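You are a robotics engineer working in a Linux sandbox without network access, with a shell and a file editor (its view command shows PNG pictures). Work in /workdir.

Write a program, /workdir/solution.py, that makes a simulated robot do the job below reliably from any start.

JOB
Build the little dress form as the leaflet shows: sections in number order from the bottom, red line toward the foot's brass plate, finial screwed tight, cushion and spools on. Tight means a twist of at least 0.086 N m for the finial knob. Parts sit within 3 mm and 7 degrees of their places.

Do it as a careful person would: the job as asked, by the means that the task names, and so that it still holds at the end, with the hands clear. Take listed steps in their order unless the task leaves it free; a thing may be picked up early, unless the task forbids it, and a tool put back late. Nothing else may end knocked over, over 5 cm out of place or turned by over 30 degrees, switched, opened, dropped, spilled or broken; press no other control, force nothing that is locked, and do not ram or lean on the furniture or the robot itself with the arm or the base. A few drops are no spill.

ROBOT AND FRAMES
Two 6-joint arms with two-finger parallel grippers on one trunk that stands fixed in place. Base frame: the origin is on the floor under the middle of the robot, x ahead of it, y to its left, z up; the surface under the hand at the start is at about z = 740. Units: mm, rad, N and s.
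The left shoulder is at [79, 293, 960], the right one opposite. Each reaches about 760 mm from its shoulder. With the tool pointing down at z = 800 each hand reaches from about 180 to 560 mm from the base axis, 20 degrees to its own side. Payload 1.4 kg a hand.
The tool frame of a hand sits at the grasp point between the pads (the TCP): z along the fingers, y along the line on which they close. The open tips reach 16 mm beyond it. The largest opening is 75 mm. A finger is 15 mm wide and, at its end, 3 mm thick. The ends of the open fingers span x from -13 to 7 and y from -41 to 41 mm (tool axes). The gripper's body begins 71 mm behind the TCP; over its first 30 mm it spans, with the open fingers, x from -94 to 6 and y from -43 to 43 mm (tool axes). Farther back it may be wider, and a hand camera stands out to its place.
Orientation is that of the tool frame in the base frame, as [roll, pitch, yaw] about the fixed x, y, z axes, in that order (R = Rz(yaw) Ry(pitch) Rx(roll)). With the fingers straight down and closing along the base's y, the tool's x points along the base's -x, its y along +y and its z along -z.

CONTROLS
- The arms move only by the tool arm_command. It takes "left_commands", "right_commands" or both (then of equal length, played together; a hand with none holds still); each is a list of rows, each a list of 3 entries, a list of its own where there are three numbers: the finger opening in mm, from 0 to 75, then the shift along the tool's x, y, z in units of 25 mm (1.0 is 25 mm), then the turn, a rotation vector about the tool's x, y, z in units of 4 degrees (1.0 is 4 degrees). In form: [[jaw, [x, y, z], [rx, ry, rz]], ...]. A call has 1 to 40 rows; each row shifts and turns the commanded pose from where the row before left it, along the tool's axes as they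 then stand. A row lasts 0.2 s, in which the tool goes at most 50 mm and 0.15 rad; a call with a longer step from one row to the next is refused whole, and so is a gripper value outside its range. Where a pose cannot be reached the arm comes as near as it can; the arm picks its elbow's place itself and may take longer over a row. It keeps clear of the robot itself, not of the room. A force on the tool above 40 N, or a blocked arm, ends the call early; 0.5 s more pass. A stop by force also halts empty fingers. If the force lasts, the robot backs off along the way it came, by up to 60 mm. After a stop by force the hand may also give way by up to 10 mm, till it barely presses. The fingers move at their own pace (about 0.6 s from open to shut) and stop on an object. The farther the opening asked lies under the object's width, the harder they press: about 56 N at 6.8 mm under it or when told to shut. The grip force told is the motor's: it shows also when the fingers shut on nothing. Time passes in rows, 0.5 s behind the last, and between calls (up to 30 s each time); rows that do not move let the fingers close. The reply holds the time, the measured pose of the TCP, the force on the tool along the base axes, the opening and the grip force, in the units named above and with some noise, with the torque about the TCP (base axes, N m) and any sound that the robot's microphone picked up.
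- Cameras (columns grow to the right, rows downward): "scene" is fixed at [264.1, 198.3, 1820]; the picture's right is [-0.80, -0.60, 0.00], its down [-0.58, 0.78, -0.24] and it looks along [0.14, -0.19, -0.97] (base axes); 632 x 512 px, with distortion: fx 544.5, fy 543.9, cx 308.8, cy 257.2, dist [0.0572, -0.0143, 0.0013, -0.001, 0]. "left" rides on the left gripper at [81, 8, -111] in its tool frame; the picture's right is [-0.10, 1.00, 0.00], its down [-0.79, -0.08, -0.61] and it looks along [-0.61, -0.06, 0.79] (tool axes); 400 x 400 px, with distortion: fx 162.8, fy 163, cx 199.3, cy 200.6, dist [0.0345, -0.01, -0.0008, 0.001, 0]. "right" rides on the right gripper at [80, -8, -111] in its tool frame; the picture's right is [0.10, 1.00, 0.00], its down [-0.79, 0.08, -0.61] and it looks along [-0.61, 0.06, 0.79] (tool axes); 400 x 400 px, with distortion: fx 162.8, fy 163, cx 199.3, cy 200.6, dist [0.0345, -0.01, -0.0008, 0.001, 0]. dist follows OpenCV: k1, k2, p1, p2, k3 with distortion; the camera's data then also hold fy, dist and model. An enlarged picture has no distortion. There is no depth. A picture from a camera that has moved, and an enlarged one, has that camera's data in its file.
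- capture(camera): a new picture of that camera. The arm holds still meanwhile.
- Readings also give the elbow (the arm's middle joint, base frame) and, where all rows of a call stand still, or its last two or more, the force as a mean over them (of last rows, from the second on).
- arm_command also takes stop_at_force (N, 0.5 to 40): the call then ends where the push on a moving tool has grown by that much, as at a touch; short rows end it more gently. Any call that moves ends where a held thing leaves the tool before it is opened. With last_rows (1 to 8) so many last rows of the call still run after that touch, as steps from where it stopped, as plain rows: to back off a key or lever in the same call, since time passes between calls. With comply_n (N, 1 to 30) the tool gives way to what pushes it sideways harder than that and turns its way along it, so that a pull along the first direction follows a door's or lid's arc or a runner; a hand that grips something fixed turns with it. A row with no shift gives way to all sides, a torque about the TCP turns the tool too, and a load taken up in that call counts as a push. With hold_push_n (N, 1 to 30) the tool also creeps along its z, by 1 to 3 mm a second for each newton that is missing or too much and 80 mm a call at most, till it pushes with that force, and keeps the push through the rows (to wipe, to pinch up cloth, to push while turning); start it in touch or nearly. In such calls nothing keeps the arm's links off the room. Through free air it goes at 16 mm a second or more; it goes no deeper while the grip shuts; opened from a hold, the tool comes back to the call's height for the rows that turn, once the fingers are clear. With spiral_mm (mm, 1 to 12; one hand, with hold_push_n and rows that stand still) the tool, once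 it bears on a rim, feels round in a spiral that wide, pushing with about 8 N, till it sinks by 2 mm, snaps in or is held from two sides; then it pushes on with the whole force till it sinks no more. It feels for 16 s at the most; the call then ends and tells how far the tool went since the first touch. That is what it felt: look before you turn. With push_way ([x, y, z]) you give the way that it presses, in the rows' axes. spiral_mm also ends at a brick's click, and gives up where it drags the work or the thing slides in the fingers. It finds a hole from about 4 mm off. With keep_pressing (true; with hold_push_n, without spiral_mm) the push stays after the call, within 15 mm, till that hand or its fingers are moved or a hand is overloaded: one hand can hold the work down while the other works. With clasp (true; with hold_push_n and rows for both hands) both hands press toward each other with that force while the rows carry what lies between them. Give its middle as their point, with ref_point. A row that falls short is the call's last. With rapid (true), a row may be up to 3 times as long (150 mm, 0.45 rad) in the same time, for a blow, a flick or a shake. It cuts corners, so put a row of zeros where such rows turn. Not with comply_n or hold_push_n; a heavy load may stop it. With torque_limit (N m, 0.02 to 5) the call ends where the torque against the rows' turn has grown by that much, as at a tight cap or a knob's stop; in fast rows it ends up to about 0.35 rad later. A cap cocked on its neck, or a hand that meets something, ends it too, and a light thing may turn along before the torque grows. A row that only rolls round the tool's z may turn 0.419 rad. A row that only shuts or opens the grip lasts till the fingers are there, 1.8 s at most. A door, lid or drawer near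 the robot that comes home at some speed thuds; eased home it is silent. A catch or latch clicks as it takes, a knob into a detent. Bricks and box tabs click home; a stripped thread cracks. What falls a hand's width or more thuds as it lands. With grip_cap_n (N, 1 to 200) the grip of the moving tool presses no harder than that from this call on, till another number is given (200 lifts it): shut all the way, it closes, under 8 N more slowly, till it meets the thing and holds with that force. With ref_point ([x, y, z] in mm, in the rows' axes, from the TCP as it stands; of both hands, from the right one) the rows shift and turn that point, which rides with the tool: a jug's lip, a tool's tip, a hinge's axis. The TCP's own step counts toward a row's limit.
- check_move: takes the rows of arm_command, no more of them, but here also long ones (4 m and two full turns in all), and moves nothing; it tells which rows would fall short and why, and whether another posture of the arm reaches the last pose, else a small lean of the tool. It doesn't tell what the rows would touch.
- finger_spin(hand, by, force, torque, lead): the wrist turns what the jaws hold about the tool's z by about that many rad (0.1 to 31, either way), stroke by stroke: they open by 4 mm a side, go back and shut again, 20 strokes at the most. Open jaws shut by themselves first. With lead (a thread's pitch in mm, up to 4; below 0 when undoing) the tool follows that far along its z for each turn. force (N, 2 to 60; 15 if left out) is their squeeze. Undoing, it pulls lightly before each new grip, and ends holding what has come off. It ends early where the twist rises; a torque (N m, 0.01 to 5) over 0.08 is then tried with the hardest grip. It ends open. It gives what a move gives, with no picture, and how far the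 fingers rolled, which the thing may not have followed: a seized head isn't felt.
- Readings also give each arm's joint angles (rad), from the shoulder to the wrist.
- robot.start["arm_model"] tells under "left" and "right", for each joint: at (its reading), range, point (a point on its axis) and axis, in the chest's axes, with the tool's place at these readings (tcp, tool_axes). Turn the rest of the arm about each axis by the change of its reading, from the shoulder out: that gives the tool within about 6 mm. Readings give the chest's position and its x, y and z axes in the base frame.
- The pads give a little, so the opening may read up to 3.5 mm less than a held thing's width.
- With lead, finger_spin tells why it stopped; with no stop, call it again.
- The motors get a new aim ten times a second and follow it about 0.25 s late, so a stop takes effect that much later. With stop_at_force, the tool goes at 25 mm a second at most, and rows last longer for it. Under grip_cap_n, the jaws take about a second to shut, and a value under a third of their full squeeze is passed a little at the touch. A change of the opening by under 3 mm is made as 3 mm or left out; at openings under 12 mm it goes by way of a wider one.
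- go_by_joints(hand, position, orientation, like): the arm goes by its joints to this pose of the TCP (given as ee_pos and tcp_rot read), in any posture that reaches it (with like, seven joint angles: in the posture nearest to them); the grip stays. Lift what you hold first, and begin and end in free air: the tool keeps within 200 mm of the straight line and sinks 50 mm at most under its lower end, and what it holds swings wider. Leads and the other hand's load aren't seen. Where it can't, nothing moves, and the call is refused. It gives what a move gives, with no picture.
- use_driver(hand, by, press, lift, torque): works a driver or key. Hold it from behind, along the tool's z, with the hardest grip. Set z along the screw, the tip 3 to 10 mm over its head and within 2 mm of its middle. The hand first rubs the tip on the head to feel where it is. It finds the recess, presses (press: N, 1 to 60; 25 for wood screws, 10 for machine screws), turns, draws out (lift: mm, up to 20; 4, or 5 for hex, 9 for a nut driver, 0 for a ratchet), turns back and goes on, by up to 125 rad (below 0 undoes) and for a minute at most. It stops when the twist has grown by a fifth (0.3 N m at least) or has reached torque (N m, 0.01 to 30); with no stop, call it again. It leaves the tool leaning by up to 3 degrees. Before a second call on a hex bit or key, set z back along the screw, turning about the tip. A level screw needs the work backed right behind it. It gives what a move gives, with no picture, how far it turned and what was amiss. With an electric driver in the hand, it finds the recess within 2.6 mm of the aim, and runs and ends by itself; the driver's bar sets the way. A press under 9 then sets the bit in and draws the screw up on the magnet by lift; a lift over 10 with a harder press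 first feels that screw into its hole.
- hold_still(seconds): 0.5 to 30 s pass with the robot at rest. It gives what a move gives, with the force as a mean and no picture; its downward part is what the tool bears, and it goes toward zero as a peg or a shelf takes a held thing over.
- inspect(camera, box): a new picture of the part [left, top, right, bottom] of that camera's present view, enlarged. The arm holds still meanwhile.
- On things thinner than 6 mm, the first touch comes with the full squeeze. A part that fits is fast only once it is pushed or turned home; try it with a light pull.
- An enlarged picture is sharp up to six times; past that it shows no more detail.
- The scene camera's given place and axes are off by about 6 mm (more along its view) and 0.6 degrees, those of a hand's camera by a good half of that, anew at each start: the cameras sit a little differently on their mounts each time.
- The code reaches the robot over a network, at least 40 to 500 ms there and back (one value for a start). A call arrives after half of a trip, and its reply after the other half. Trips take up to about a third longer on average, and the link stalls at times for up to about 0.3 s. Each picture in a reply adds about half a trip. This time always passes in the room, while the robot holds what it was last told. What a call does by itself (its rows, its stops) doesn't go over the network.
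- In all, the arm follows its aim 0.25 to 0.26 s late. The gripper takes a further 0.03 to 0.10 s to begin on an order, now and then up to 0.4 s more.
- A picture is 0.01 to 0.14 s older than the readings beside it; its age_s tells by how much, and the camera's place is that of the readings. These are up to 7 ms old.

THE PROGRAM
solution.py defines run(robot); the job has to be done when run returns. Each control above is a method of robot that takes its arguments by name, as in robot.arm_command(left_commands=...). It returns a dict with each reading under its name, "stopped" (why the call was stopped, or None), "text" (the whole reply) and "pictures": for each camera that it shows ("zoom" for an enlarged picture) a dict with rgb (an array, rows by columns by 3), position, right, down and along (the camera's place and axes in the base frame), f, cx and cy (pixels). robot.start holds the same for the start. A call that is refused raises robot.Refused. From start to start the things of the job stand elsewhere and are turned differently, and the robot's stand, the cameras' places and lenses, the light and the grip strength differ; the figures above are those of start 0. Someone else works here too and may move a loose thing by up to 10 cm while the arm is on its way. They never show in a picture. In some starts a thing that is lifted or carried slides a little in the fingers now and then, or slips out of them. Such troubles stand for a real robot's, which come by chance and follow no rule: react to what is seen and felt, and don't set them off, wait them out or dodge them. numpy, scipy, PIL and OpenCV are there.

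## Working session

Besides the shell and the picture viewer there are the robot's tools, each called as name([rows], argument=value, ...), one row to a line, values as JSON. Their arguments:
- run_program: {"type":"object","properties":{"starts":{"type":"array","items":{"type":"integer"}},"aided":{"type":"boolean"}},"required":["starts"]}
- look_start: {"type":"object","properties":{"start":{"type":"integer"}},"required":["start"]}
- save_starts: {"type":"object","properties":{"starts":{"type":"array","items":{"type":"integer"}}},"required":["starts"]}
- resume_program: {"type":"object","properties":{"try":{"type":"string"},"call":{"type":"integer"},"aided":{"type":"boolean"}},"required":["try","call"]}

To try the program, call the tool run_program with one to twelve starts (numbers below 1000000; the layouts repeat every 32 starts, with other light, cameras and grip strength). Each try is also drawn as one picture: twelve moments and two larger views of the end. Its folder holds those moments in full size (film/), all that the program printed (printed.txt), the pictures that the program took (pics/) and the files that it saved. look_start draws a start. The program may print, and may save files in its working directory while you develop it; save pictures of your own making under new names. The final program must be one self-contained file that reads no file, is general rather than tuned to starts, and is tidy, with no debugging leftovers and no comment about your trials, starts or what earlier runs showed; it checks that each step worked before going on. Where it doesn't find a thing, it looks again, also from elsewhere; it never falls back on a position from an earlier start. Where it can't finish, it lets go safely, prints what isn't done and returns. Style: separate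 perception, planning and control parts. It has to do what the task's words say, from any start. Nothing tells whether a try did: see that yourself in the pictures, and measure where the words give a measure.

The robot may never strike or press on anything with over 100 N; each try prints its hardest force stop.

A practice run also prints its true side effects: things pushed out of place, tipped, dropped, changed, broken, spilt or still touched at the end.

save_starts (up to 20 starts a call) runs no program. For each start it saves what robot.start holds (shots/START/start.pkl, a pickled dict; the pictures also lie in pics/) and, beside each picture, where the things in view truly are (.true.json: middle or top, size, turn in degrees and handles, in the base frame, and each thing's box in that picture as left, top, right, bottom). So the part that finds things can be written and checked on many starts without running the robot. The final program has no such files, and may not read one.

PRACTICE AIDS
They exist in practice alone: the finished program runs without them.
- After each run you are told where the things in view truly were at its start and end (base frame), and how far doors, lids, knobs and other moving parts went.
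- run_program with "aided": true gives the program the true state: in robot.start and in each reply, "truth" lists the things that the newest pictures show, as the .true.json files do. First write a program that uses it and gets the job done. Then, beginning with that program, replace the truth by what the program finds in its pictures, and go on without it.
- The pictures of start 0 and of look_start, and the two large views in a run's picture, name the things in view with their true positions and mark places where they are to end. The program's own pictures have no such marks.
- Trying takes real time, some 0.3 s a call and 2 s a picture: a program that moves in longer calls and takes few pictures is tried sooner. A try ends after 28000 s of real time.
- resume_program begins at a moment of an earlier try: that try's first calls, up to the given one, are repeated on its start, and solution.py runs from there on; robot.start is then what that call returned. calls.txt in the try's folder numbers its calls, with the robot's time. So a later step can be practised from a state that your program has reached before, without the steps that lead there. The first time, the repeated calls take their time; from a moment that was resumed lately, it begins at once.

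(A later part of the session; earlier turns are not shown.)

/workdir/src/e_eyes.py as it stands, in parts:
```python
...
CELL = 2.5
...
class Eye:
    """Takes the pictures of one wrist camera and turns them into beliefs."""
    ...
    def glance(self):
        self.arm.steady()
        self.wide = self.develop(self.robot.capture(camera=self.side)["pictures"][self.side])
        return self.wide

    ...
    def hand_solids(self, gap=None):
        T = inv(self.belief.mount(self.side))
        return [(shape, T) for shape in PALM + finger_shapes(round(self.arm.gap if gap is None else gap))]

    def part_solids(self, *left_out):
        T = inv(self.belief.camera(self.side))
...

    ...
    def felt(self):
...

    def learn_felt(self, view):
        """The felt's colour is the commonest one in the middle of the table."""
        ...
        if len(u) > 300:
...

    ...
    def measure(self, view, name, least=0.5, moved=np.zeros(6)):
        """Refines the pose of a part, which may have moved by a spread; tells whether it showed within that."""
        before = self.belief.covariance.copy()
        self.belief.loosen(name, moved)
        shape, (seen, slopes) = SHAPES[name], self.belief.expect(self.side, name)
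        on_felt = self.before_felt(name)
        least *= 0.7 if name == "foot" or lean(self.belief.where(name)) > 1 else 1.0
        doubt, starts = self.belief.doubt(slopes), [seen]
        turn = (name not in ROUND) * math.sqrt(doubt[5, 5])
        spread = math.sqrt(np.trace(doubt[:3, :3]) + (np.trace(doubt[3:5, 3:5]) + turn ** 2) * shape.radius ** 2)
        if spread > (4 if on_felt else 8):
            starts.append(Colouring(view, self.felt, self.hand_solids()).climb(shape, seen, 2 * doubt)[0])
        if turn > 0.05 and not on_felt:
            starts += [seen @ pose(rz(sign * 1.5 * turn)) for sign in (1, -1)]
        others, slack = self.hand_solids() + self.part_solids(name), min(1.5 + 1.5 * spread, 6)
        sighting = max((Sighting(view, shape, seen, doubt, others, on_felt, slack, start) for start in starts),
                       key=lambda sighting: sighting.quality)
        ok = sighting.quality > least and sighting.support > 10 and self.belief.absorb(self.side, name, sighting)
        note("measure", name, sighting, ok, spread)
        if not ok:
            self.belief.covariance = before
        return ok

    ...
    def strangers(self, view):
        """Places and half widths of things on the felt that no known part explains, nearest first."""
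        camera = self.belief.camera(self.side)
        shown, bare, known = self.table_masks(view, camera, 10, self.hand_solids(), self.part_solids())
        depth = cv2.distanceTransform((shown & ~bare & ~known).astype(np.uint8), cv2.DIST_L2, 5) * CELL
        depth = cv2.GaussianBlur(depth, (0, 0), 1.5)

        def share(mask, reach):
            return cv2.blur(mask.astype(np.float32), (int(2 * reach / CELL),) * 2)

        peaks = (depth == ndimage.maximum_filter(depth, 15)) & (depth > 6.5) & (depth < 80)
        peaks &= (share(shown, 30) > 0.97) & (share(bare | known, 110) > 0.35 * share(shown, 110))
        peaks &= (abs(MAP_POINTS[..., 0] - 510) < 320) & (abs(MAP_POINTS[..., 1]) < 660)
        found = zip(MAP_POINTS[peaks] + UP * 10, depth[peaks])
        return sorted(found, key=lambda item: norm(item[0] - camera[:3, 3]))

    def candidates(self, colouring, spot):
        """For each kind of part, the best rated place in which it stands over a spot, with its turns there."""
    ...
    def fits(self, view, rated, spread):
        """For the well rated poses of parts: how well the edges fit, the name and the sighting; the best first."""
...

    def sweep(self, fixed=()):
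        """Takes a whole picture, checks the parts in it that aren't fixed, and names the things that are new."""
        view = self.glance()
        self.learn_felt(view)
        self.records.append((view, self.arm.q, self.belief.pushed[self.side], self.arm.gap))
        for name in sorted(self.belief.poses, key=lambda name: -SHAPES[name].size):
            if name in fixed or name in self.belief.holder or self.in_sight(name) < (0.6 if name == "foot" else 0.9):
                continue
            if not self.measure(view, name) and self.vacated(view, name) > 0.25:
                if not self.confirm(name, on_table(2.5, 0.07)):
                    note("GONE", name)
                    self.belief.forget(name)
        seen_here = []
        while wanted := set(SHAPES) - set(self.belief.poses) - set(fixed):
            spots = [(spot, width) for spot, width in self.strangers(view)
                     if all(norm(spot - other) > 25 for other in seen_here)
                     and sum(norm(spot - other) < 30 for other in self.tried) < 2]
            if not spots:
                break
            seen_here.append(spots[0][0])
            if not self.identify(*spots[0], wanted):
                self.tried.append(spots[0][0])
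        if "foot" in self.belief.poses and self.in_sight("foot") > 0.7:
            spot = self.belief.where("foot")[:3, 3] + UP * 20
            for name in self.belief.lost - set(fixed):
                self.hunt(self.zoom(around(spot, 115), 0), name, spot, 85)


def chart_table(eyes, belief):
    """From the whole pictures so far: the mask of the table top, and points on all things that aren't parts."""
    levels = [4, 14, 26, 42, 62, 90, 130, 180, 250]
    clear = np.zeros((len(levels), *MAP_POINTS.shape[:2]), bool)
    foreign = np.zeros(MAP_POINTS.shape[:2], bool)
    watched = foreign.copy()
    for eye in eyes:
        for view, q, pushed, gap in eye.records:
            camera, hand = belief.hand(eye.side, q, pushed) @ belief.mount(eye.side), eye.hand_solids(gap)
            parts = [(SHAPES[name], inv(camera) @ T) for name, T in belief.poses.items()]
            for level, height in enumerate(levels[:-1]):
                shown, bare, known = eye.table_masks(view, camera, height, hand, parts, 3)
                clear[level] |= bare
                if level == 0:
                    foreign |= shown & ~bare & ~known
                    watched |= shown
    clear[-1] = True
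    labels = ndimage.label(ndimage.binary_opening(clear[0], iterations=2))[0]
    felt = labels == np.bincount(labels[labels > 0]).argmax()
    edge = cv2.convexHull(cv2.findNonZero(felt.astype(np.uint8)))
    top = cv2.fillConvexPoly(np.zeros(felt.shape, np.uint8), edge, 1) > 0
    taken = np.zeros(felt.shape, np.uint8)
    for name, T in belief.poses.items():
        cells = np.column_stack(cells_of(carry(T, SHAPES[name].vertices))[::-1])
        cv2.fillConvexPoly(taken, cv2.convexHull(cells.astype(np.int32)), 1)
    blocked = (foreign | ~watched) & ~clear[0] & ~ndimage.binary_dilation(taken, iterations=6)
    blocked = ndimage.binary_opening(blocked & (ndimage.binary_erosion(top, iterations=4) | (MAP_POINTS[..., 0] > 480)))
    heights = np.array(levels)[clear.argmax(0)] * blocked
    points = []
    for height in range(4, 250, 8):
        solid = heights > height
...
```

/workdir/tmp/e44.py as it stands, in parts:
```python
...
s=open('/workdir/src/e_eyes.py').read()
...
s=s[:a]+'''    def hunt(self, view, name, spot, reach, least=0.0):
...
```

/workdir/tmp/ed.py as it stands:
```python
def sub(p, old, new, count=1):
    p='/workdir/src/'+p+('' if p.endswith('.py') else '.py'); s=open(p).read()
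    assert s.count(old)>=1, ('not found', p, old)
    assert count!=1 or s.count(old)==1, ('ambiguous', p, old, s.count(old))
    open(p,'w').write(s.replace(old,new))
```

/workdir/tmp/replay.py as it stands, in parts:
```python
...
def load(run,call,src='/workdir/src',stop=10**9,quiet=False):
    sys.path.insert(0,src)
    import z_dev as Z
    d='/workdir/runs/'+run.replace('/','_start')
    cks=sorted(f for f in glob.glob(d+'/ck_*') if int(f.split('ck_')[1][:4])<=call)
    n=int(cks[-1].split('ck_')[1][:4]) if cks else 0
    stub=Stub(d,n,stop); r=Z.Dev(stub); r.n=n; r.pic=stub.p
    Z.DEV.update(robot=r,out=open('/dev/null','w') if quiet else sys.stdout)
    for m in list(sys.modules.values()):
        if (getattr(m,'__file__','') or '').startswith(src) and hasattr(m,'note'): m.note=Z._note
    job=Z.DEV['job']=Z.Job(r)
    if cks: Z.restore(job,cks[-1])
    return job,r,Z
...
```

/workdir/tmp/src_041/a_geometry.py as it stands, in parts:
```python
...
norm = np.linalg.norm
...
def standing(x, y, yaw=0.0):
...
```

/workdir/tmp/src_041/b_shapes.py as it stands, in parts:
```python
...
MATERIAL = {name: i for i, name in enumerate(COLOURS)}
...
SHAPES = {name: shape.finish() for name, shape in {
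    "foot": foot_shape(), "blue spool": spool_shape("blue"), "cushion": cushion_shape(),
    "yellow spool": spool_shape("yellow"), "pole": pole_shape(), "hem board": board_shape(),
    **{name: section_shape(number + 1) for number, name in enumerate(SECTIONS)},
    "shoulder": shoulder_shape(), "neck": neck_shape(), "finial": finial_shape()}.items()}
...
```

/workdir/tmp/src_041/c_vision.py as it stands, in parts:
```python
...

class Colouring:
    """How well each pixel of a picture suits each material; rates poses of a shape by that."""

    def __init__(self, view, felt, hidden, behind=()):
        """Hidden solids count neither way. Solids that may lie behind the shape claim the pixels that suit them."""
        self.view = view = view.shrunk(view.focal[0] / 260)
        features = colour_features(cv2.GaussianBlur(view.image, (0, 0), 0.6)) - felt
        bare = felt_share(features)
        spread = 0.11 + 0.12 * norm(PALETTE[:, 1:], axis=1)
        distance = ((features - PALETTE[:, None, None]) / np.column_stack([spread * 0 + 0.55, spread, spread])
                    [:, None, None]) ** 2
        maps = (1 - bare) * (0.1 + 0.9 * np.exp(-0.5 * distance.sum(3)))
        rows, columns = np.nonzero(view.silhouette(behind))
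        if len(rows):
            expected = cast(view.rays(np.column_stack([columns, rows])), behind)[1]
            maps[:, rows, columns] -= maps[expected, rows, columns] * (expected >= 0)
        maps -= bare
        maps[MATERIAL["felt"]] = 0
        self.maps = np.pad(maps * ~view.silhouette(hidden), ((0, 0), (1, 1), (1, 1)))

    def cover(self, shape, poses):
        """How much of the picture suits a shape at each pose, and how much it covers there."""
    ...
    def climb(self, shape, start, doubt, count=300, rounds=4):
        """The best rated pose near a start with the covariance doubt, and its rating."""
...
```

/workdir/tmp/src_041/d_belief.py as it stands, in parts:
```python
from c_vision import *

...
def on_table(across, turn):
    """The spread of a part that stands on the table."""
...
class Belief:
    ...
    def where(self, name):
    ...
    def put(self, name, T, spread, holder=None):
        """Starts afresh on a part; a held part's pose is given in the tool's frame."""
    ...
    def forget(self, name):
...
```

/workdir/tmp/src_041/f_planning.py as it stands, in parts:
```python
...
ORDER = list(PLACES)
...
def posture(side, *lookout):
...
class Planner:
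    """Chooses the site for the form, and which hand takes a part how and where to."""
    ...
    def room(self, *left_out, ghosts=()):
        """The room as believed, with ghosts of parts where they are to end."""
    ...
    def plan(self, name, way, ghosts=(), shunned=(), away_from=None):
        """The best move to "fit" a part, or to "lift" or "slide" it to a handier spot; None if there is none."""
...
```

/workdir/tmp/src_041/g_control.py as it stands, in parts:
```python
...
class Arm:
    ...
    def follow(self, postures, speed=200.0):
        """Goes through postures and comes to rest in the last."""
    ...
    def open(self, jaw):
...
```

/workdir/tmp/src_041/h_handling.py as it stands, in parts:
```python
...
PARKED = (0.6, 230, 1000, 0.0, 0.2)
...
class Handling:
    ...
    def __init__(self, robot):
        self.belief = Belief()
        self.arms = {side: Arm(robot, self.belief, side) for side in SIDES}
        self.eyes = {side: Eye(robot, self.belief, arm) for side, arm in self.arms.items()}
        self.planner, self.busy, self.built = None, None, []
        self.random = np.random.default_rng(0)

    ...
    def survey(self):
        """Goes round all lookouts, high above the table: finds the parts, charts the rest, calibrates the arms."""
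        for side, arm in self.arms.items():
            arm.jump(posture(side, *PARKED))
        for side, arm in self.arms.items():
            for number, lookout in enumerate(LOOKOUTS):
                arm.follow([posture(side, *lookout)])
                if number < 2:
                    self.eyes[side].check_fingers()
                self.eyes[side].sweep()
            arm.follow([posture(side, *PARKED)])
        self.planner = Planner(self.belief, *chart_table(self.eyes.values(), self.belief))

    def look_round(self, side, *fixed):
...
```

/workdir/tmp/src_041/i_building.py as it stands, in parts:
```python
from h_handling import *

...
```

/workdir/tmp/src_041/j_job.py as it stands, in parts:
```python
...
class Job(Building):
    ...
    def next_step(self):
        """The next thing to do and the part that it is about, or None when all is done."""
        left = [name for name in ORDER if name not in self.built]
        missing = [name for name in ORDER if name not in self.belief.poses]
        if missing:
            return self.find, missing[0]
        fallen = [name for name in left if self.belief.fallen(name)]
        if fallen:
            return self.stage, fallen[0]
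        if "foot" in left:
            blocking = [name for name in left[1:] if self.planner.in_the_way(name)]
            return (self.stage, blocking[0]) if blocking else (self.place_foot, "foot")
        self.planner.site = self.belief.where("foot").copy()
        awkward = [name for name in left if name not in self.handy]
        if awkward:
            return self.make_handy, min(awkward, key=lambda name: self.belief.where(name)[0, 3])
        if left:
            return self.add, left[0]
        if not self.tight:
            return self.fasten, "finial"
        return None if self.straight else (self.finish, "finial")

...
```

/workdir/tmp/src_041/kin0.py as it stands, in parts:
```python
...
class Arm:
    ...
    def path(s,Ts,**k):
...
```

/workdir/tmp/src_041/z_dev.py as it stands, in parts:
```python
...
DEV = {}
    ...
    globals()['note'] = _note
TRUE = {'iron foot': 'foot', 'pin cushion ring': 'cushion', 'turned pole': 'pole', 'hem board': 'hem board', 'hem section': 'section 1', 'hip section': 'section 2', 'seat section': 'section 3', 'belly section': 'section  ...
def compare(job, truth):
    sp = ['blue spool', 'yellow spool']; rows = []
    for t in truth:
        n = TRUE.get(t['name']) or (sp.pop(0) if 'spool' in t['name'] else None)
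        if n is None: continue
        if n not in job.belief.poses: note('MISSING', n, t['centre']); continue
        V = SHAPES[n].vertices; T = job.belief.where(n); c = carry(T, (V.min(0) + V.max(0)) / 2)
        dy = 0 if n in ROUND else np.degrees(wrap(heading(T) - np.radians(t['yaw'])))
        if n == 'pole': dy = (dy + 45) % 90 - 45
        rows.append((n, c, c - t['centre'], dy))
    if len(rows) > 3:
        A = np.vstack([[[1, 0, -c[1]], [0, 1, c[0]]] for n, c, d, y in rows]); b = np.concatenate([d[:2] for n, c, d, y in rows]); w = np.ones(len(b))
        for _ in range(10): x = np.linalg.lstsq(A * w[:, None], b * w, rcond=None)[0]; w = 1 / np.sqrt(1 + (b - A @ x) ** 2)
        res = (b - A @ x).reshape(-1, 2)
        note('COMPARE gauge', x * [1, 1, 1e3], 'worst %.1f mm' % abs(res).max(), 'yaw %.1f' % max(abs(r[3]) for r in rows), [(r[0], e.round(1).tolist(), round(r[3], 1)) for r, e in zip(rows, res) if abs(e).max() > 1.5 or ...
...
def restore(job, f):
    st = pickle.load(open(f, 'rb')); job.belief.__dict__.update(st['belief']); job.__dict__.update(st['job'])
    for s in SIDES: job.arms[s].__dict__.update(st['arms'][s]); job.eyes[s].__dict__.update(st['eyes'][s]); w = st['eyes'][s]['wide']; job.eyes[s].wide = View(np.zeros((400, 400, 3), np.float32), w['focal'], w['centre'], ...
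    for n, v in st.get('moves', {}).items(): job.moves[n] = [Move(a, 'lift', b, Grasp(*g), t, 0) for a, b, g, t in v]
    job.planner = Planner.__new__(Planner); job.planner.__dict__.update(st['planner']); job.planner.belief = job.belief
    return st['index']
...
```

View /workdir/tmp/o.png

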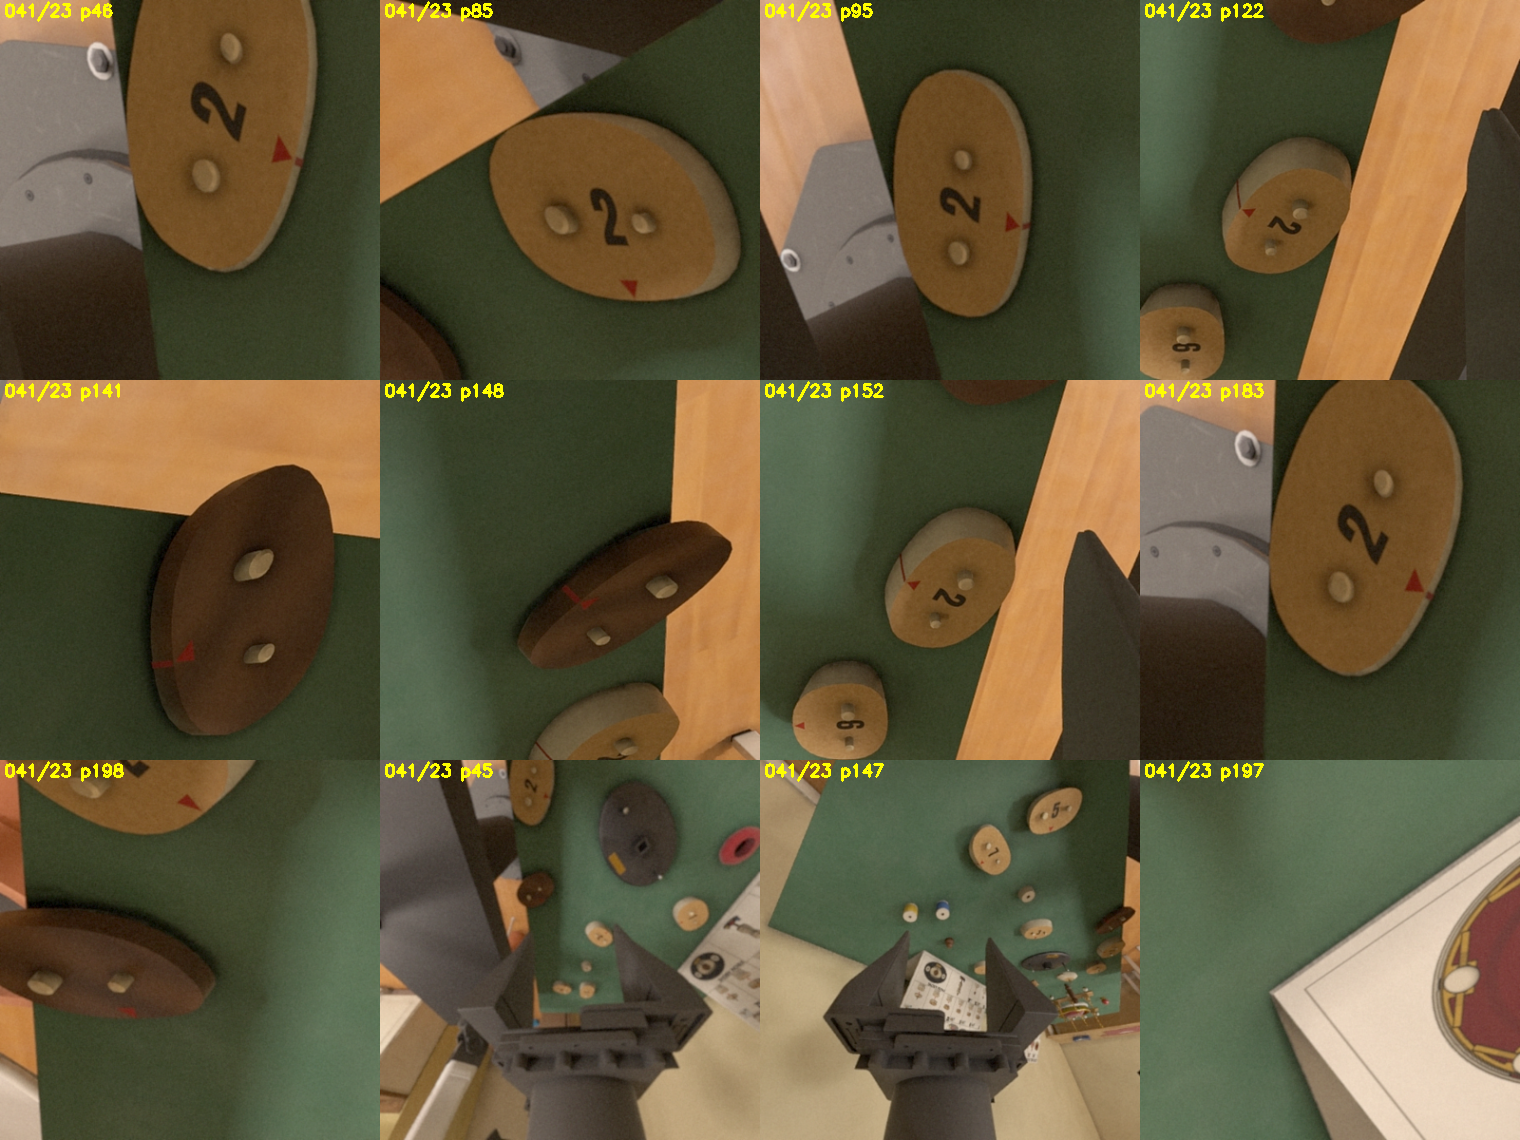

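```bash
cd /workdir && cat tmp/t46.py; cat tmp/t48.py
```

```text
"""re-run identify on the logged zooms of a run:  t46.py 037/1 first_call last_call [x y]  (only spots near x y)"""
import sys,time,re; sys.path.insert(0,'/workdir/tmp')
from replay import *
import copy
run,c0,c1=sys.argv[1],int(sys.argv[2]),int(sys.argv[3]); near=[float(v) for v in sys.argv[4:6]]
d='/workdir/runs/'+run.replace('/','_start')
job,r,Z=load(run,c0); stub=r.robot; B=copy.deepcopy(job.belief.__dict__)
ims=[]
for l in open(d+'/log.txt'):
    m=re.match(r'\[c(\d+) p(\d+) t\d+\] (identify|spot) \[(.*?)\] ([\d.]+)',l)
    if not m or not c0<=int(m[1])<=c1: continue
    c,p=int(m[1]),int(m[2]); spot=np.array([float(v) for v in m[4].split()]); w=float(m[5])
    if near and np.linalg.norm(spot[:2]-near)>50: continue
    job.belief.__dict__.update(copy.deepcopy(B))
    side=stub.L[c][1]['camera']; eye=job.eyes[side]; arm=job.arms[side]
    last=next(x for n,k,x in stub.L[c::-1] if side+'_joint angles' in x); arm.aim=arm.read_joints(last); arm.take(last)
    pic=dict(stub.L[c][2]['pictures']['zoom']); pic['rgb']=cv2.imread(stub.fs[p-1])[:,:,::-1].copy()
    eye.zoom=lambda *a: eye.develop(pic); r.n,r.pic=c,p
    wanted=set(Z.SHAPES)-set(job.belief.poses); t=time.process_time()
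    ok=eye.identify(spot,w,wanted)
    im=cv2.resize(pic['rgb'][:,:,::-1],(400,400)).copy()
    for n in wanted&set(job.belief.poses):
        T=job.belief.where(n); print('   ->',n,Z.carry(T,Z.SHAPES[n].middle),'lean %.0f'%np.degrees(Z.lean(T)),'cpu %.1f'%(time.process_time()-t))
        view=Z.View.of(pic); o=Z.Outline(view,Z.SHAPES[n],job.belief.expect(side,n)[0],[],2,True)
        for u,v in o.pixels: cv2.circle(im,(int(u),int(v)),1,(0,255,0),-1)
    ims.append(im)
ims=ims[:12]
while len(ims)%4: ims.append(np.zeros_like(ims[0]))
cv2.imwrite('/workdir/tmp/o.png',np.vstack([np.hstack(ims[i:i+4]) for i in range(0,len(ims),4)]))
"""re-run logged hunts:  t48.py 038/98:409 ...  (name taken from the log's hunt line or given as third field)"""
import sys,time,re; sys.path.insert(0,'/workdir/tmp')
from replay import *
ims=[]
for a in sys.argv[1:]:
    run,c=a.split(':')[:2]; c=int(c); d='/workdir/runs/'+run.replace('/','_start')
    L=[l for l in open(d+'/log.txt') if l.startswith('[c%d '%c)]
    p=int(re.match(r'\[c\d+ p(\d+)',L[0])[1])
    name=a.split(':')[2] if a.count(':')>1 else next(re.search(r'hunt ([a-z ]+?(?: \d)?) \d\.',l)[1] for l in L if '] hunt ' in l)
    job,r,Z=load(run,c); stub=r.robot
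    job.belief.forget(name)
    sp=[re.search(r'spot \[(.*?)\] ([\d.]+)',l) for l in L if '] spot ' in l]
    if sp: spot=np.array([float(v) for v in sp[0][1].split()]); w=float(sp[0][2]); reach=(105 if w>36 else 66 if w>16 else 55)/2
    else: spot=job.belief.where('foot')[:3,3]+Z.UP*20; reach=85
    side=stub.L[c][1]['camera']; eye=job.eyes[side]; arm=job.arms[side]
    last=next(x for n,k,x in stub.L[c::-1] if side+'_joint angles' in x); arm.aim=arm.read_joints(last); arm.take(last)
    pic=dict(stub.L[c][2]['pictures']['zoom']); pic['rgb']=cv2.imread(stub.fs[p-1])[:,:,::-1].copy()
    view=eye.develop(pic); r.n,r.pic=c,p
    print('##',a,name); ok=eye.hunt(view,name,spot,reach); print('  ->',ok)
    im=cv2.resize(pic['rgb'][:,:,::-1],(400,400)).copy()
    if ok:
        o=Z.Outline(view,Z.SHAPES[name],job.belief.expect(side,name)[0],[],2,True)
        for u,v in o.pixels: cv2.circle(im,(int(u),int(v)),1,(0,255,0),-1)
    cv2.putText(im,a,(4,16),0,0.55,(0,255,255),2); ims.append(im)
while len(ims)%4: ims.append(np.zeros_like(ims[0]))
cv2.imwrite('/workdir/tmp/o.png',np.vstack([np.hstack(ims[i:i+4]) for i in range(0,len(ims),4)]))
```

```bash
cd /workdir/tmp && cat > e57.py <<'EOF'
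from ed import sub
sub('c_vision','''class Colouring:
    """How well each pixel of a picture suits each material; rates poses of a shape by that."""

    def __init__(self, view, felt, hidden, behind=()):
        """Hidden solids count neither way. Solids that may lie behind the shape claim the pixels that suit them."""
''','''def hull_of(mask):
    """The convex hull of a mask without its specks."""
    points = cv2.findNonZero(ndimage.binary_opening(mask, iterations=2).astype(np.uint8))
    hull = np.zeros(mask.shape, np.uint8)
    return (hull if points is None else cv2.fillConvexPoly(hull, cv2.convexHull(points), 1)) > 0


class Colouring:
    """How well each pixel of a picture suits each material; rates poses of a shape by that."""

    def __init__(self, view, felt, hidden, behind=(), table_only=True):
        """Hidden solids count neither way, and with table_only nor does what shows beyond the felt's edge.

        Solids that may lie behind the shape claim the pixels that suit them.
        """
''')
sub('c_vision','''        maps[MATERIAL["felt"]] = 0
''','''        maps[MATERIAL["felt"]] = 0
        if table_only:
            maps *= hull_of(bare > 0.5)
''')
sub('e_eyes','''            starts.append(Colouring(view, self.felt, self.hand_solids()).climb(shape, seen, 2 * doubt)[0])
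''','''            colouring = Colouring(view, self.felt, self.hand_solids(), table_only=False)
            starts.append(colouring.climb(shape, seen, 2 * doubt)[0])
''')
sub('e_eyes','''        depth = cv2.distanceTransform((shown & ~bare & ~known).astype(np.uint8), cv2.DIST_L2, 5) * CELL
        depth = cv2.GaussianBlur(depth, (0, 0), 1.5)
''','''        strange = shown & ~bare & ~known & hull_of(bare)
        depth = cv2.GaussianBlur(cv2.distanceTransform(strange.astype(np.uint8), cv2.DIST_L2, 5) * CELL, (0, 0), 1.5)
''')
sub('e_eyes','''    felt = labels == np.bincount(labels[labels > 0]).argmax()
    edge = cv2.convexHull(cv2.findNonZero(felt.astype(np.uint8)))
    top = cv2.fillConvexPoly(np.zeros(felt.shape, np.uint8), edge, 1) > 0
    taken = np.zeros(felt.shape, np.uint8)
''','''    top = hull_of(labels == np.bincount(labels[labels > 0]).argmax())
    taken = np.zeros(top.shape, np.uint8)
''')
sub('e_eyes','''    def sweep(self, fixed=()):
        """Takes a whole picture, checks the parts in it that aren't fixed, and names the things that are new."""
        view = self.glance()
        self.learn_felt(view)
        self.records.append((view, self.arm.q, self.belief.pushed[self.side], self.arm.gap))
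''','''    def sweep(self, fixed=(), for_chart=False):
        """Takes a whole picture, checks the parts in it that aren't fixed, and names the things that are new."""
        view = self.glance()
        self.learn_felt(view)
        if for_chart:
            self.records.append((view, self.arm.q, self.belief.pushed[self.side], self.arm.gap))
''')
sub('e_eyes','''"""From the whole pictures so far: the mask''','''"""From the pictures kept for it: the mask''')
sub('h_handling','''        self.planner, self.busy, self.built = None, None, []
''','''        self.planner, self.charted, self.busy, self.built = None, False, None, []
''')
sub('h_handling','''                self.eyes[side].sweep()
            arm.follow([posture(side, *PARKED)])
        self.planner = Planner(self.belief, *chart_table(self.eyes.values(), self.belief))
''','''                self.eyes[side].sweep(for_chart=True)
            arm.follow([posture(side, *PARKED)])
        self.chart()

    def chart(self):
        """A part that is still missing counts as a fixture, so only a chart made with all of them found is final."""
        self.planner = Planner(self.belief, *chart_table(self.eyes.values(), self.belief))
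        self.charted = len(self.belief.poses) == len(SHAPES)
''')
sub('j_job','''        fallen = [name for name in left''','''        if not self.charted:
            self.chart()
        fallen = [name for name in left''')
sub('z_dev','''job.__dict__.update(st['job'])''','''job.__dict__.update({'charted': True, **st['job']})''')
EOF
python3 e57.py && cd .. && python3 tmp/t46.py 041/23 138 375 215 80 | cut -c1-150; python3 tmp/t46.py 041/23 138 375 215 10 | cut -c1-150; python3 tmp/t46.py 041/23 138 375 215 150 | cut -c1-150
```

```text
[c266 p141 t0] spot [205.    2.5 750. ] 34.21 
[c266 p141 t0] identify hem board 0.96 r0.00 | hem board 0.54 r0.00 
   -> hem board [220.5   6.7 753. ] lean 0 cpu 0.3
[c280 p148 t0] spot [215.  10. 750.] 41.78 
[c280 p148 t0] identify hem board 0.88 r0.00 | hem board 0.55 r0.00 
   -> hem board [220.9   6.  753. ] lean 0 cpu 0.3
[c375 p198 t0] spot [227.5  12.5 750. ] 30.20 
[c375 p198 t0] identify hem board 0.85 r0.00 | hem board 0.50 r0.00 | finial 0.14 r0.00 
   -> hem board [223.    6.5 753. ] lean 0 cpu 0.3
[c151 p85 t0] spot [222.5 145.  750. ] 31.29 
[c151 p85 t0] identify section 1 0.54 r0.00 | hem board 0.20 r0.00 | section 6 0.18 r0.00 | section 1 0.18 r0.00 
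[c167 p95 t0] spot [222.5 152.5 750. ] 34.93 
[c167 p95 t0] identify section 2 1.03 r0.00 | section 2 0.38 r0.00 | hem board 0.35 r0.00 | section 6 0.25 r0.00 
   -> section 2 [231.5 155.4 754.5] lean 0 cpu 0.9
[c227 p122 t0] spot [200. 160. 750.] 51.69 
[c227 p122 t0] identify section 2 0.98 r0.00 | section 2 0.51 r0.00 | section 1 0.40 r0.00 | section 1 0.34 r0.00 
   -> section 2 [229.7 157.2 754.5] lean 0 cpu 0.5
[c288 p152 t0] spot [222.5 167.5 750. ] 42.47 
[c288 p152 t0] identify section 2 0.97 r0.00 | section 2 0.43 r0.00 | section 1 0.41 r0.00 | section 1 0.33 r0.00 
   -> section 2 [228.8 157.5 754.5] lean 0 cpu 0.4
[c349 p183 t0] spot [222.5 150.  750. ] 32.97 
[c349 p183 t0] identify section 2 1.07 r0.00 | section 2 0.45 r0.00 | hem board 0.42 r0.00 | section 1 0.42 r0.00 
   -> section 2 [230.  154.5 754.5] lean 0 cpu 0.6Traceback (most recent call last):
  File "/workdir/tmp/t46.py", line 29, in <module>
    cv2.imwrite('/workdir/tmp/o.png',np.vstack([np.hstack(ims[i:i+4]) for i in range(0,len(ims),4)]))
                                     ~~~~~~~~~^^^^^^^^^^^^^^^^^^^^^^^^^^^^^^^^^^^^^^^^^^^^^^^^^^^^^^
    return _nx.concatenate(arrs, 0, dtype=dtype, casting=casting)
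           ~~~~~~~~~~~~~~~^^^^^^^^^^^^^^^^^^^^^^^^^^^^^^^^^^^^^^^
ValueError: need at least one array to concatenate
```

```bash
cd /workdir && cat > tmp/t58.py <<'EOF'
"""replay surveys with the old behaviour and compare the hull-bounded one"""
import sys,time,re; sys.path.insert(0,'/workdir/tmp')
from replay import *
for run in sys.argv[1:]:
    job,r,Z=load(run,0,'/workdir/src',10**9,True)
    import c_vision as V, e_eyes as E
    real=getattr(V,'_real',None) or V.hull_of; V._real=real
    ones=lambda m: np.ones(m.shape,bool)
    def use(f): V.hull_of=E.hull_of=f
    if not hasattr(E,'_s'): E._s,E._i=E.Eye.strangers,E.Eye.identify
    stats=dict(old=[],new=[],diff=[])
    def strangers(self,view):
        use(real); new=E._s(self,view); use(ones); old=E._s(self,view)
        if getattr(self,'_v',None) is not view: self._v=view; stats['old']+=old; stats['new']+=new
        return old
    def identify(self,spot,w,wanted):
        z=self.zoom; keep=[]
        def zoom(*a):
            v=z(*a); use(real); c=V.Colouring(v,self.felt,self.hand_solids()+self.part_solids()); use(ones)
            a=self.fits(v,self.candidates(c,spot)[:5],Z.on_table(20,.3))[0]
            c=V.Colouring(v,self.felt,self.hand_solids()+self.part_solids())
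            b=self.fits(v,self.candidates(c,spot)[:5],Z.on_table(20,.3))[0]
            if max(a[0],b[0])>0.55 and (a[1]!=b[1] or abs(a[0]-b[0])>0.1): stats['diff'].append('p%d old %s %.2f new %s %.2f'%(r.pic,b[1],b[0],a[1],a[0]))
            return v
        self.zoom=zoom
        try: return E._i(self,spot,w,wanted)
        finally: del self.zoom
    E.Eye.strangers,E.Eye.identify=strangers,identify
    job.chart=lambda: None
    try: job.survey()
    except Done as e: print('DONE',e)
    P=np.array([T[:2,3] for T in job.belief.poses.values()])
    def near(l): 
        d=np.array([np.linalg.norm(P-s[:2],axis=1).min() for s,w in l]); return '%d on parts, %d off'%((d<35).sum(),(d>=35).sum())
    print(run,len(P),'old',near(stats['old']),'| new',near(stats['new']),stats['diff'],flush=True)
EOF
(timeout 550 python3 tmp/t58.py 041/16 041/17 041/18 041/19 041/20 041/21 > tmp/a.txt 2>&1 &  timeout 550 python3 tmp/t58.py 041/22 041/23 041/24 041/25 041/26 041/27 > tmp/b.txt 2>&1; wait); cut -c1-300 tmp/a.txt tmp/b.txt
```

```text
041/16 16 old 14 on parts, 74 off | new 15 on parts, 59 off ['p17 old foot 0.76 new pole 0.68']
041/17 16 old 14 on parts, 16 off | new 14 on parts, 19 off []
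041/18 16 old 15 on parts, 50 off | new 15 on parts, 55 off []
041/19 16 old 15 on parts, 53 off | new 15 on parts, 61 off []
041/20 16 old 15 on parts, 42 off | new 15 on parts, 48 off []
041/21 16 old 14 on parts, 91 off | new 15 on parts, 72 off []
041/22 16 old 16 on parts, 55 off | new 16 on parts, 60 off []
041/23 14 old 15 on parts, 62 off | new 15 on parts, 72 off []
041/24 16 old 16 on parts, 46 off | new 16 on parts, 54 off []
041/25 16 old 17 on parts, 79 off | new 19 on parts, 80 off ['p55 old section 3 0.07 new section 3 0.92']
041/26 16 old 11 on parts, 62 off | new 11 on parts, 64 off []
041/27 16 old 17 on parts, 104 off | new 17 on parts, 111 off []
```

```bash
cd /workdir && grep "p17 \|p18 " runs/041_start16/log.txt | cut -c1-160; python3 tmp/last.py 041/16:16:3 041/25:55:1
```

```text
[c21 p17 t6] spot [412.5 120.  750. ] 13.624644 
[c21 p17 t6] identify foot 0.76 r0.00 | pole 0.68 r0.00 | pole 0.65 r0.00 | pole 0.55 r0.00 
[c22 p18 t6] spot [460. 435. 750.] 7.329418 
[c22 p18 t6] identify [] 
```

View /workdir/tmp/o.png

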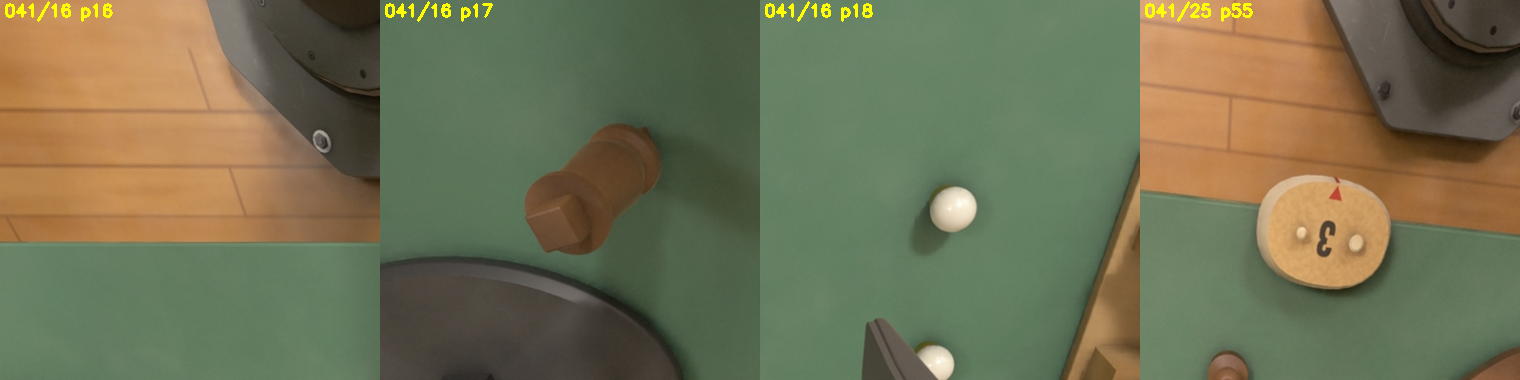

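```bash
cd /workdir && cat > tmp/t59.py <<'EOF'
import sys,time; sys.path.insert(0,'/workdir/tmp')
from replay import *
job,r,Z=load('041/23',423,'/workdir/src',0,False)
from z_dev import *
P=job.planner; b=job.belief
F=P.fixtures
keep=np.ones(len(F),bool)
for n in ('hem board','section 2'): keep&=~((norm(F[:,:2]-b.where(n)[:2,3],axis=1)<62)&(F[:,0]>165))
P.fixtures=F[keep]
for n in ('hem board','section 2'):
    m=P.plan(n,'fit',ORDER[1:ORDER.index(n)]); m=P.plan(n,'lift')
    if m: print(m.grasp.width,m.target[:3,3],(b.where(n)@m.grasp.hand)[:3,2]*100)
# random places near the bench
rng=np.random.default_rng(0); Z.DEV['out']=open('/dev/null','w')
for n in ('hem board','section 2'): b.forget(n)
for n in ['hem board','section 2','section 7','shoulder','neck','finial','pole','cushion','blue spool']:
    old=b.poses.get(n); s=''
    for k in range(14):
        b.forget(n); tree=cKDTree(P.room().points[:,:2])
        while True:
            x,y=rng.uniform(215,250),rng.uniform(-500,420)
            if tree.query([x,y])[0]>SHAPES[n].radius+8: break
        b.put(n,standing(x,y,rng.uniform(0,6.28)),on_table(1,.02))
        m=P.plan(n,'lift'); s+=' ok' if m else ' X(%.0f,%.0f)'%(x,y)
    b.forget(n)
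    if old is not None: b.put(n,old,on_table(1,.02))
    print(n,s,flush=True)
EOF
timeout 570 python3 tmp/t59.py | cut -c1-200
```

```text
[c423 p212 t0] plan hem board fit None inf None None 
[c423 p212 t0] plan hem board lift right 9.04 0.38 0.00 
5.312592044589876 [ 320. -480.  740.] [  3.6  36.9 -92.9]
[c423 p212 t0] plan section 2 fit None inf None None 
[c423 p212 t0] plan section 2 lift left 9.24 0.10 0.00 
7.727406610312547 [300. 400. 740.] [  4.2  -9.  -99.5]
hem board  ok ok ok ok ok ok ok ok ok ok ok ok ok ok
section 2  ok ok ok ok ok ok ok ok ok ok ok ok ok ok
section 7  ok ok ok ok ok ok ok ok ok ok ok ok ok ok
shoulder  ok ok ok ok ok ok ok ok ok ok ok ok ok ok
neck  ok ok ok ok ok ok ok ok ok ok ok ok ok ok
finial  ok ok ok ok ok ok ok ok ok ok ok ok ok ok
pole  ok ok ok ok ok ok ok ok ok ok ok ok ok ok
cushion  ok ok ok ok ok ok ok ok ok ok ok ok ok ok
blue spool  ok ok ok ok ok ok ok ok ok ok ok ok ok ok
```

```bash
cd /workdir && cat tmp/ctx.py; python3 tmp/ctx.py 041/17 SETBACK 14 8 | cut -c1-170 | head -70; python3 tmp/ctx.py 041/26 SETBACK 6 6 | cut -c1-170
```

```text
import sys,re,glob
# ctx.py run/start pattern before after [nth...]
f=glob.glob('/workdir/runs/'+sys.argv[1].replace('/','_start'))[0]+'/log.txt'; L=[l.rstrip() for l in open(f) if 'TRUTH' not in l]
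hits=[i for i,l in enumerate(L) if re.search(sys.argv[2],l)]
for n in map(int,sys.argv[5:] or [0]):
    i=hits[n]
    for l in L[max(0,i-int(sys.argv[3])):i+int(sys.argv[4])+1]: print(re.sub(r' +',' ',l)[:170])
    print('--')
[c573 p205 t1295] left [-0.1 -0.2 -0.1 0.1 -0.1 0. ]
[c573 p205 t1295] ===== add section 7
[c573 p205 t1295] plan section 7 fit right 4.32 0.38 0.01
[c578 p206 t1309] measure section 7 q=0.93 n=363 px=0.27 True 3.03 chi=1
[c580 p207 t1316] settle [ 1.1 -1.3 1.3]
[c582 p208 t1318] measure section 7 q=0.94 n=374 px=0.24 True 1.58 chi=1
[c582 p208 t1318] at [-0.9 -1. -1.9]
[c583 p208 t1320] again glide [-0.6 -0.8 -0.4]
[c584 p208 t1322] gripped section 7 gap 56.20 width 56.50 force [1.4 1.3 0.1] moved [-0.4 -1.2 -0. ]
[c586 p209 t1325] measure section 7 q=0.95 n=371 px=0.24 True 4.07 chi=2
[c586 p209 t1325] lifted section 7 gap 55.10 force [ 0.3 -0.3 -0.2] moved [ 1. 0.2 -0.9 2.8 0. -0.3]
[c590 p210 t1336] measure section 7 q=0.92 n=368 px=0.24 True 2.91 chi=13
[c591 p211 t1336] measure section 7 q=0.92 n=367 px=0.26 True 1.05 chi=0
[c591 p211 t1336] measure section 6 q=0.92 n=146 px=0.30 True 2.77 chi=0
[c591 p211 t1336] SETBACK a pose is out of reach
[c594 p212 t1340] measure foot q=0.81 n=68 px=1.71 True 1.76 chi=2
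[c594 p212 t1340] measure shoulder q=0.00 n=0 px=2.69 False 1.17 chi=2
[c594 p212 t1340] measure neck q=0.92 n=23 px=2.56 True 1.48 chi=1
[c595 p213 t1340] measure section 7 q=0.92 n=366 px=0.24 True 5.76 chi=0
[c599 p215 t1351] measure section 7 q=0.97 n=385 px=0.24 True 2.91 chi=0
[c600 p215 t1358] settle [ 1.6 -0. 1.9]
[c601 p215 t1360] down [-0.3 1.7 0.1] [-2.5 -0.4 0.9]
[c604 p216 t1364] measure section 7 q=0.97 n=389 px=0.27 True 4.06 chi=0
--
[c204 p97 t258] again glide [0.8 1.8 1.2]
[c205 p97 t259] again glide [-4.2 -1.2 -5.9]
[c206 p97 t263] again ease [-1.1 -2.1 -2.5]
[c207 p97 t264] again glide [-1.5 -2. -2.3]
[c208 p97 t266] gripped foot gap 19.90 width 20.00 force [-0.8 0.3 2.5] moved [-0.7 1. -1.2]
[c212 p97 t272] STOPPED arm_command stopped in row 9 (right hand): the held thing left the tool; the commanded pose is now the measured one
[c212 p97 t272] SETBACK stopped in row 9 (right hand): the held thing left the tool; the commanded pose is now the measured one
[c213 p97 t273] DROPPED foot
[c215 p98 t274] measure section 7 q=0.88 n=82 px=1.50 True 1.55 chi=3
[c215 p98 t274] measure pole q=0.64 n=37 px=1.78 True 1.36 chi=1
[c215 p98 t274] measure cushion q=0.62 n=39 px=1.45 True 0.80 chi=2
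[c216 p99 t274] spot [562.5 -92.5 750. ] 39.620266
[c216 p99 t274] identify foot 0.13 r0.00 | foot 0.09 r0.00
--
```

```bash
cd /workdir && python3 tmp/ctx.py 041/17 SETBACK 3 40 0 | grep -v measure | cut -c1-170 | tail -22;  python3 tmp/ctx.py 041/17 SETBACK 12 14 1 | cut -c1-170; python3 tmp/ctx.py 041/26 "DROPPED foot" 0 70 | grep -v "measure [^f]" | cut -c1-150 | head -44; python3 tmp/t2.py 041/17 right 586 592 | cut -c1-200
```

```text
[c591 p211 t1336] SETBACK a pose is out of reach
[c600 p215 t1358] settle [ 1.6 -0. 1.9]
[c601 p215 t1360] down [-0.3 1.7 0.1] [-2.5 -0.4 0.9]
[c604 p216 t1364] ===== add section 7
[c604 p216 t1364] plan section 7 fit right 4.49 0.68 0.01
[c609 p218 t1376] settle [-0.7 -2.3 -3. ]
[c610 p218 t1380] settle [ 1. -1.9 0.5]
[c612 p219 t1382] at [1.2 1. 0.5]
[c613 p219 t1385] gripped section 7 gap 56.60 width 56.50 force [-0.3 -0.2 1.2] moved [0.7 0.5 0.7]
[c615 p220 t1387] lifted section 7 gap 54.70 force [-0.5 0.2 -1. ] moved [-0.9 0.3 -0.6 4.2 -0.2 -0.2]
[c621 p223 t1405] align [-0.3 -1.3 15. 0.1 -0.1 -0.1]
[c623 p224 t1410] align [ 0.6 -0. 14.3 0.2 -0.3 -0.2]
[c624 p224 t1417] down 5.50 [ 1.1 -0.5 -0. ] force [-0.6 0.2 1.2]
[c626 p225 t1418] seated [ 0.6 -0.1 0.2 -0.2 0. -0.3]
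[c629 p226 t1422] left [-0.1 -0.1 -0.4 -0.2 -0.2 -0.3]
[c629 p226 t1422] ===== add shoulder
[c629 p226 t1422] plan shoulder fit right 1.98 0.58 0.01
[c634 p228 t1437] settle [1. 0.9 0.7]
[c636 p229 t1439] at [-1.1 -1.6 -3.4]
--
[c655 p236 t1481] ===== add neck
[c655 p236 t1481] plan neck fit left 4.37 0.68 0.01
[c660 p237 t1497] measure neck q=0.96 n=307 px=0.16 True 2.58 chi=0
[c662 p238 t1504] settle [ 0.3 1. -0. ]
[c664 p239 t1506] measure neck q=0.89 n=270 px=0.16 True 1.51 chi=0
[c664 p239 t1506] at [-0.6 0.5 -2. ]
[c665 p239 t1508] again glide [ 1.1 -1.1 2. ]
[c666 p239 t1509] again glide [-0.1 0.2 0.8]
[c667 p239 t1512] gripped neck gap 29.30 width 29.17 force [0.1 0.2 0.3] moved [-1.3 0.6 -0.3]
[c669 p240 t1514] measure neck q=0.46 n=133 px=0.16 False 2.82 chi=0
[c669 p240 t1514] measure neck q=0.44 n=122 px=0.16 False 6.30 chi=0
[c669 p240 t1514] measure neck q=0.39 n=101 px=0.16 False 14.09 chi=0
[c669 p240 t1514] SETBACK the neck isn't in the hand as it should be
[c673 p242 t1518] measure neck q=0.72 n=205 px=0.16 True 4.46 chi=1
[c677 p244 t1525] measure neck q=0.52 n=145 px=0.16 True 2.04 chi=0
[c678 p244 t1531] settle [-0.9 -1.2 -1.8]
[c679 p244 t1533] down [-1.2 -0.1 -0. ] [0.5 0.4 1.1]
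[c682 p245 t1537] measure neck q=0.93 n=295 px=0.16 True 3.70 chi=0
[c682 p245 t1537] ===== add neck
[c682 p245 t1537] plan neck fit left 4.42 0.58 0.01
[c685 p246 t1546] measure neck q=0.92 n=297 px=0.17 True 2.47 chi=0
[c687 p247 t1553] settle [ 0. -0.2 -0.4]
[c689 p248 t1554] measure neck q=0.88 n=276 px=0.16 True 1.47 chi=0
[c689 p248 t1554] at [-1.5 -0.5 -0.8]
[c690 p248 t1558] gripped neck gap 28.50 width 29.49 force [-0.2 1.1 0.9] moved [-1.4 -0.9 -0.8]
[c692 p249 t1560] measure neck q=0.76 n=218 px=0.16 True 2.82 chi=2
[c692 p249 t1560] lifted neck gap 28.90 force [ 0.4 0. -0.8] moved [-0.9 0.2 0.6 -2.7 1. -0. ]
--
[c213 p97 t273] DROPPED foot
[c216 p99 t274] spot [562.5 -92.5 750. ] 39.620266
[c216 p99 t274] identify foot 0.13 r0.00 | foot 0.09 r0.00
[c216 p99 t274] identify foot 0.25 r0.00 | foot 0.23 r0.00 | foot 0.18 r0.00 | foot 0.16 r0.00
[c216 p99 t274] ===== find foot
[c220 p101 t279] spot [ 545. -100. 750.] 55.668873
[c220 p101 t279] identify foot 0.72 r0.00 | foot 0.51 r0.00
[c220 p101 t279] identify foot 0.55 r0.00 | foot 0.48 r0.00 | foot 0.44 r0.00 | foot 0.41 r0.00
[c220 p101 t279] ===== place_foot foot
[c220 p101 t279] plan foot fit right 1.46 0.38 0.00
[c224 p102 t285] measure foot q=0.72 n=245 px=0.55 True 4.38 chi=5
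[c226 p103 t290] settle [1.1 1.7 4. ]
[c227 p103 t295] settle [-1.2 1.3 0.1]
[c229 p104 t296] measure foot q=0.71 n=243 px=0.50 True 2.07 chi=9
[c229 p104 t296] at [-1.9 -0.4 -7. ]
[c230 p104 t297] again glide [1.7 1.2 1.6]
[c231 p104 t298] again glide [-1. 1.1 -0.2]
[c232 p104 t300] gripped foot gap 19.90 width 20.00 force [-0.3 -0.2 1.6] moved [-0.6 -0.3 -0.7]
[c236 p104 t306] hoist 11.50 [-5.7 -0.6 -0.4] [ -1.4 -0.7 -10.9]
[c238 p105 t307] measure foot q=0.56 n=194 px=0.49 True 7.10 chi=0
[c238 p105 t307] lifted foot gap 19.90 force [ -1.1 -1.1 -10.9] moved [-0.5 -0.1 -0.3 -0.2 0.1 -0.1]
[c242 p107 t313] measure foot q=0.60 n=206 px=0.50 True 5.07 chi=0
[c243 p107 t318] settle [-7.3 -7.5 -4.8]
[c244 p107 t322] settle [-3.4 -2.6 -1.9]
[c245 p107 t326] settle [-1.5 0.5 -0.2]
[c248 p107 t330] down [-3.6 -2.5 -3. ] [-1.9 -0.4 -3.4]
[c252 p108 t335] measure foot q=0.73 n=258 px=0.55 True 5.57 chi=3
[c252 p108 t335] ===== make_handy yellow spool
[c252 p108 t335] plan yellow spool fit right 2.08 0.38 0.00
[c252 p108 t335] ===== make_handy section 6
[c252 p108 t335] plan section 6 fit left 3.05 0.48 0.00
[c252 p108 t335] ===== make_handy section 3
[c252 p108 t335] plan section 3 fit right 2.94 0.38 0.00
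[c252 p108 t335] ===== make_handy finial
[c252 p108 t335] plan finial fit right 3.69 0.68 0.00
[c252 p108 t335] ===== make_handy hem board
[c252 p108 t335] plan hem board fit left 1.62 0.38 0.00
[c252 p108 t335] ===== make_handy section 2
[c252 p108 t335] plan section 2 fit right 2.83 0.38 0.00
[c252 p108 t335] ===== make_handy section 4
[c252 p108 t335] plan section 4 fit left 3.02 0.38 0.00
[c252 p108 t335] ===== make_handy neck
[c252 p108 t335] plan neck fit right 4.43 0.68 0.00
[c252 p108 t335] ===== make_handy shoulder
586 inspec t0.00 [-0.055  0.899 -0.228 -0.907 -0.276 -0.656] [ 538.7 -307.   776.1] age 0.033
587 arm_co t1332.80 [ 0.733  0.527 -0.609 -0.101 -0.351 -0.756] [ 341.3   -8.  1025.6] rows 28 
588 go_by_ t1334.00 [ 0.733  0.527 -0.609 -0.101 -0.351 -0.756] [ 341.3   -8.  1025.6] aim [ 0.738  0.544 -0.627 -0.088 -0.348 -0.752] 
589 arm_co t1335.60 [ 0.733  0.527 -0.609 -0.101 -0.351 -0.756] [ 341.2   -7.9 1025.7] rows 3 
590 inspec t0.00 [ 0.732  0.526 -0.603 -0.107 -0.35  -0.758] [ 341.9   -8.2 1024.6] age 0.024
591 inspec t0.00 [ 0.732  0.526 -0.603 -0.107 -0.35  -0.758] [ 341.8   -8.1 1024.6] age 0.041
```

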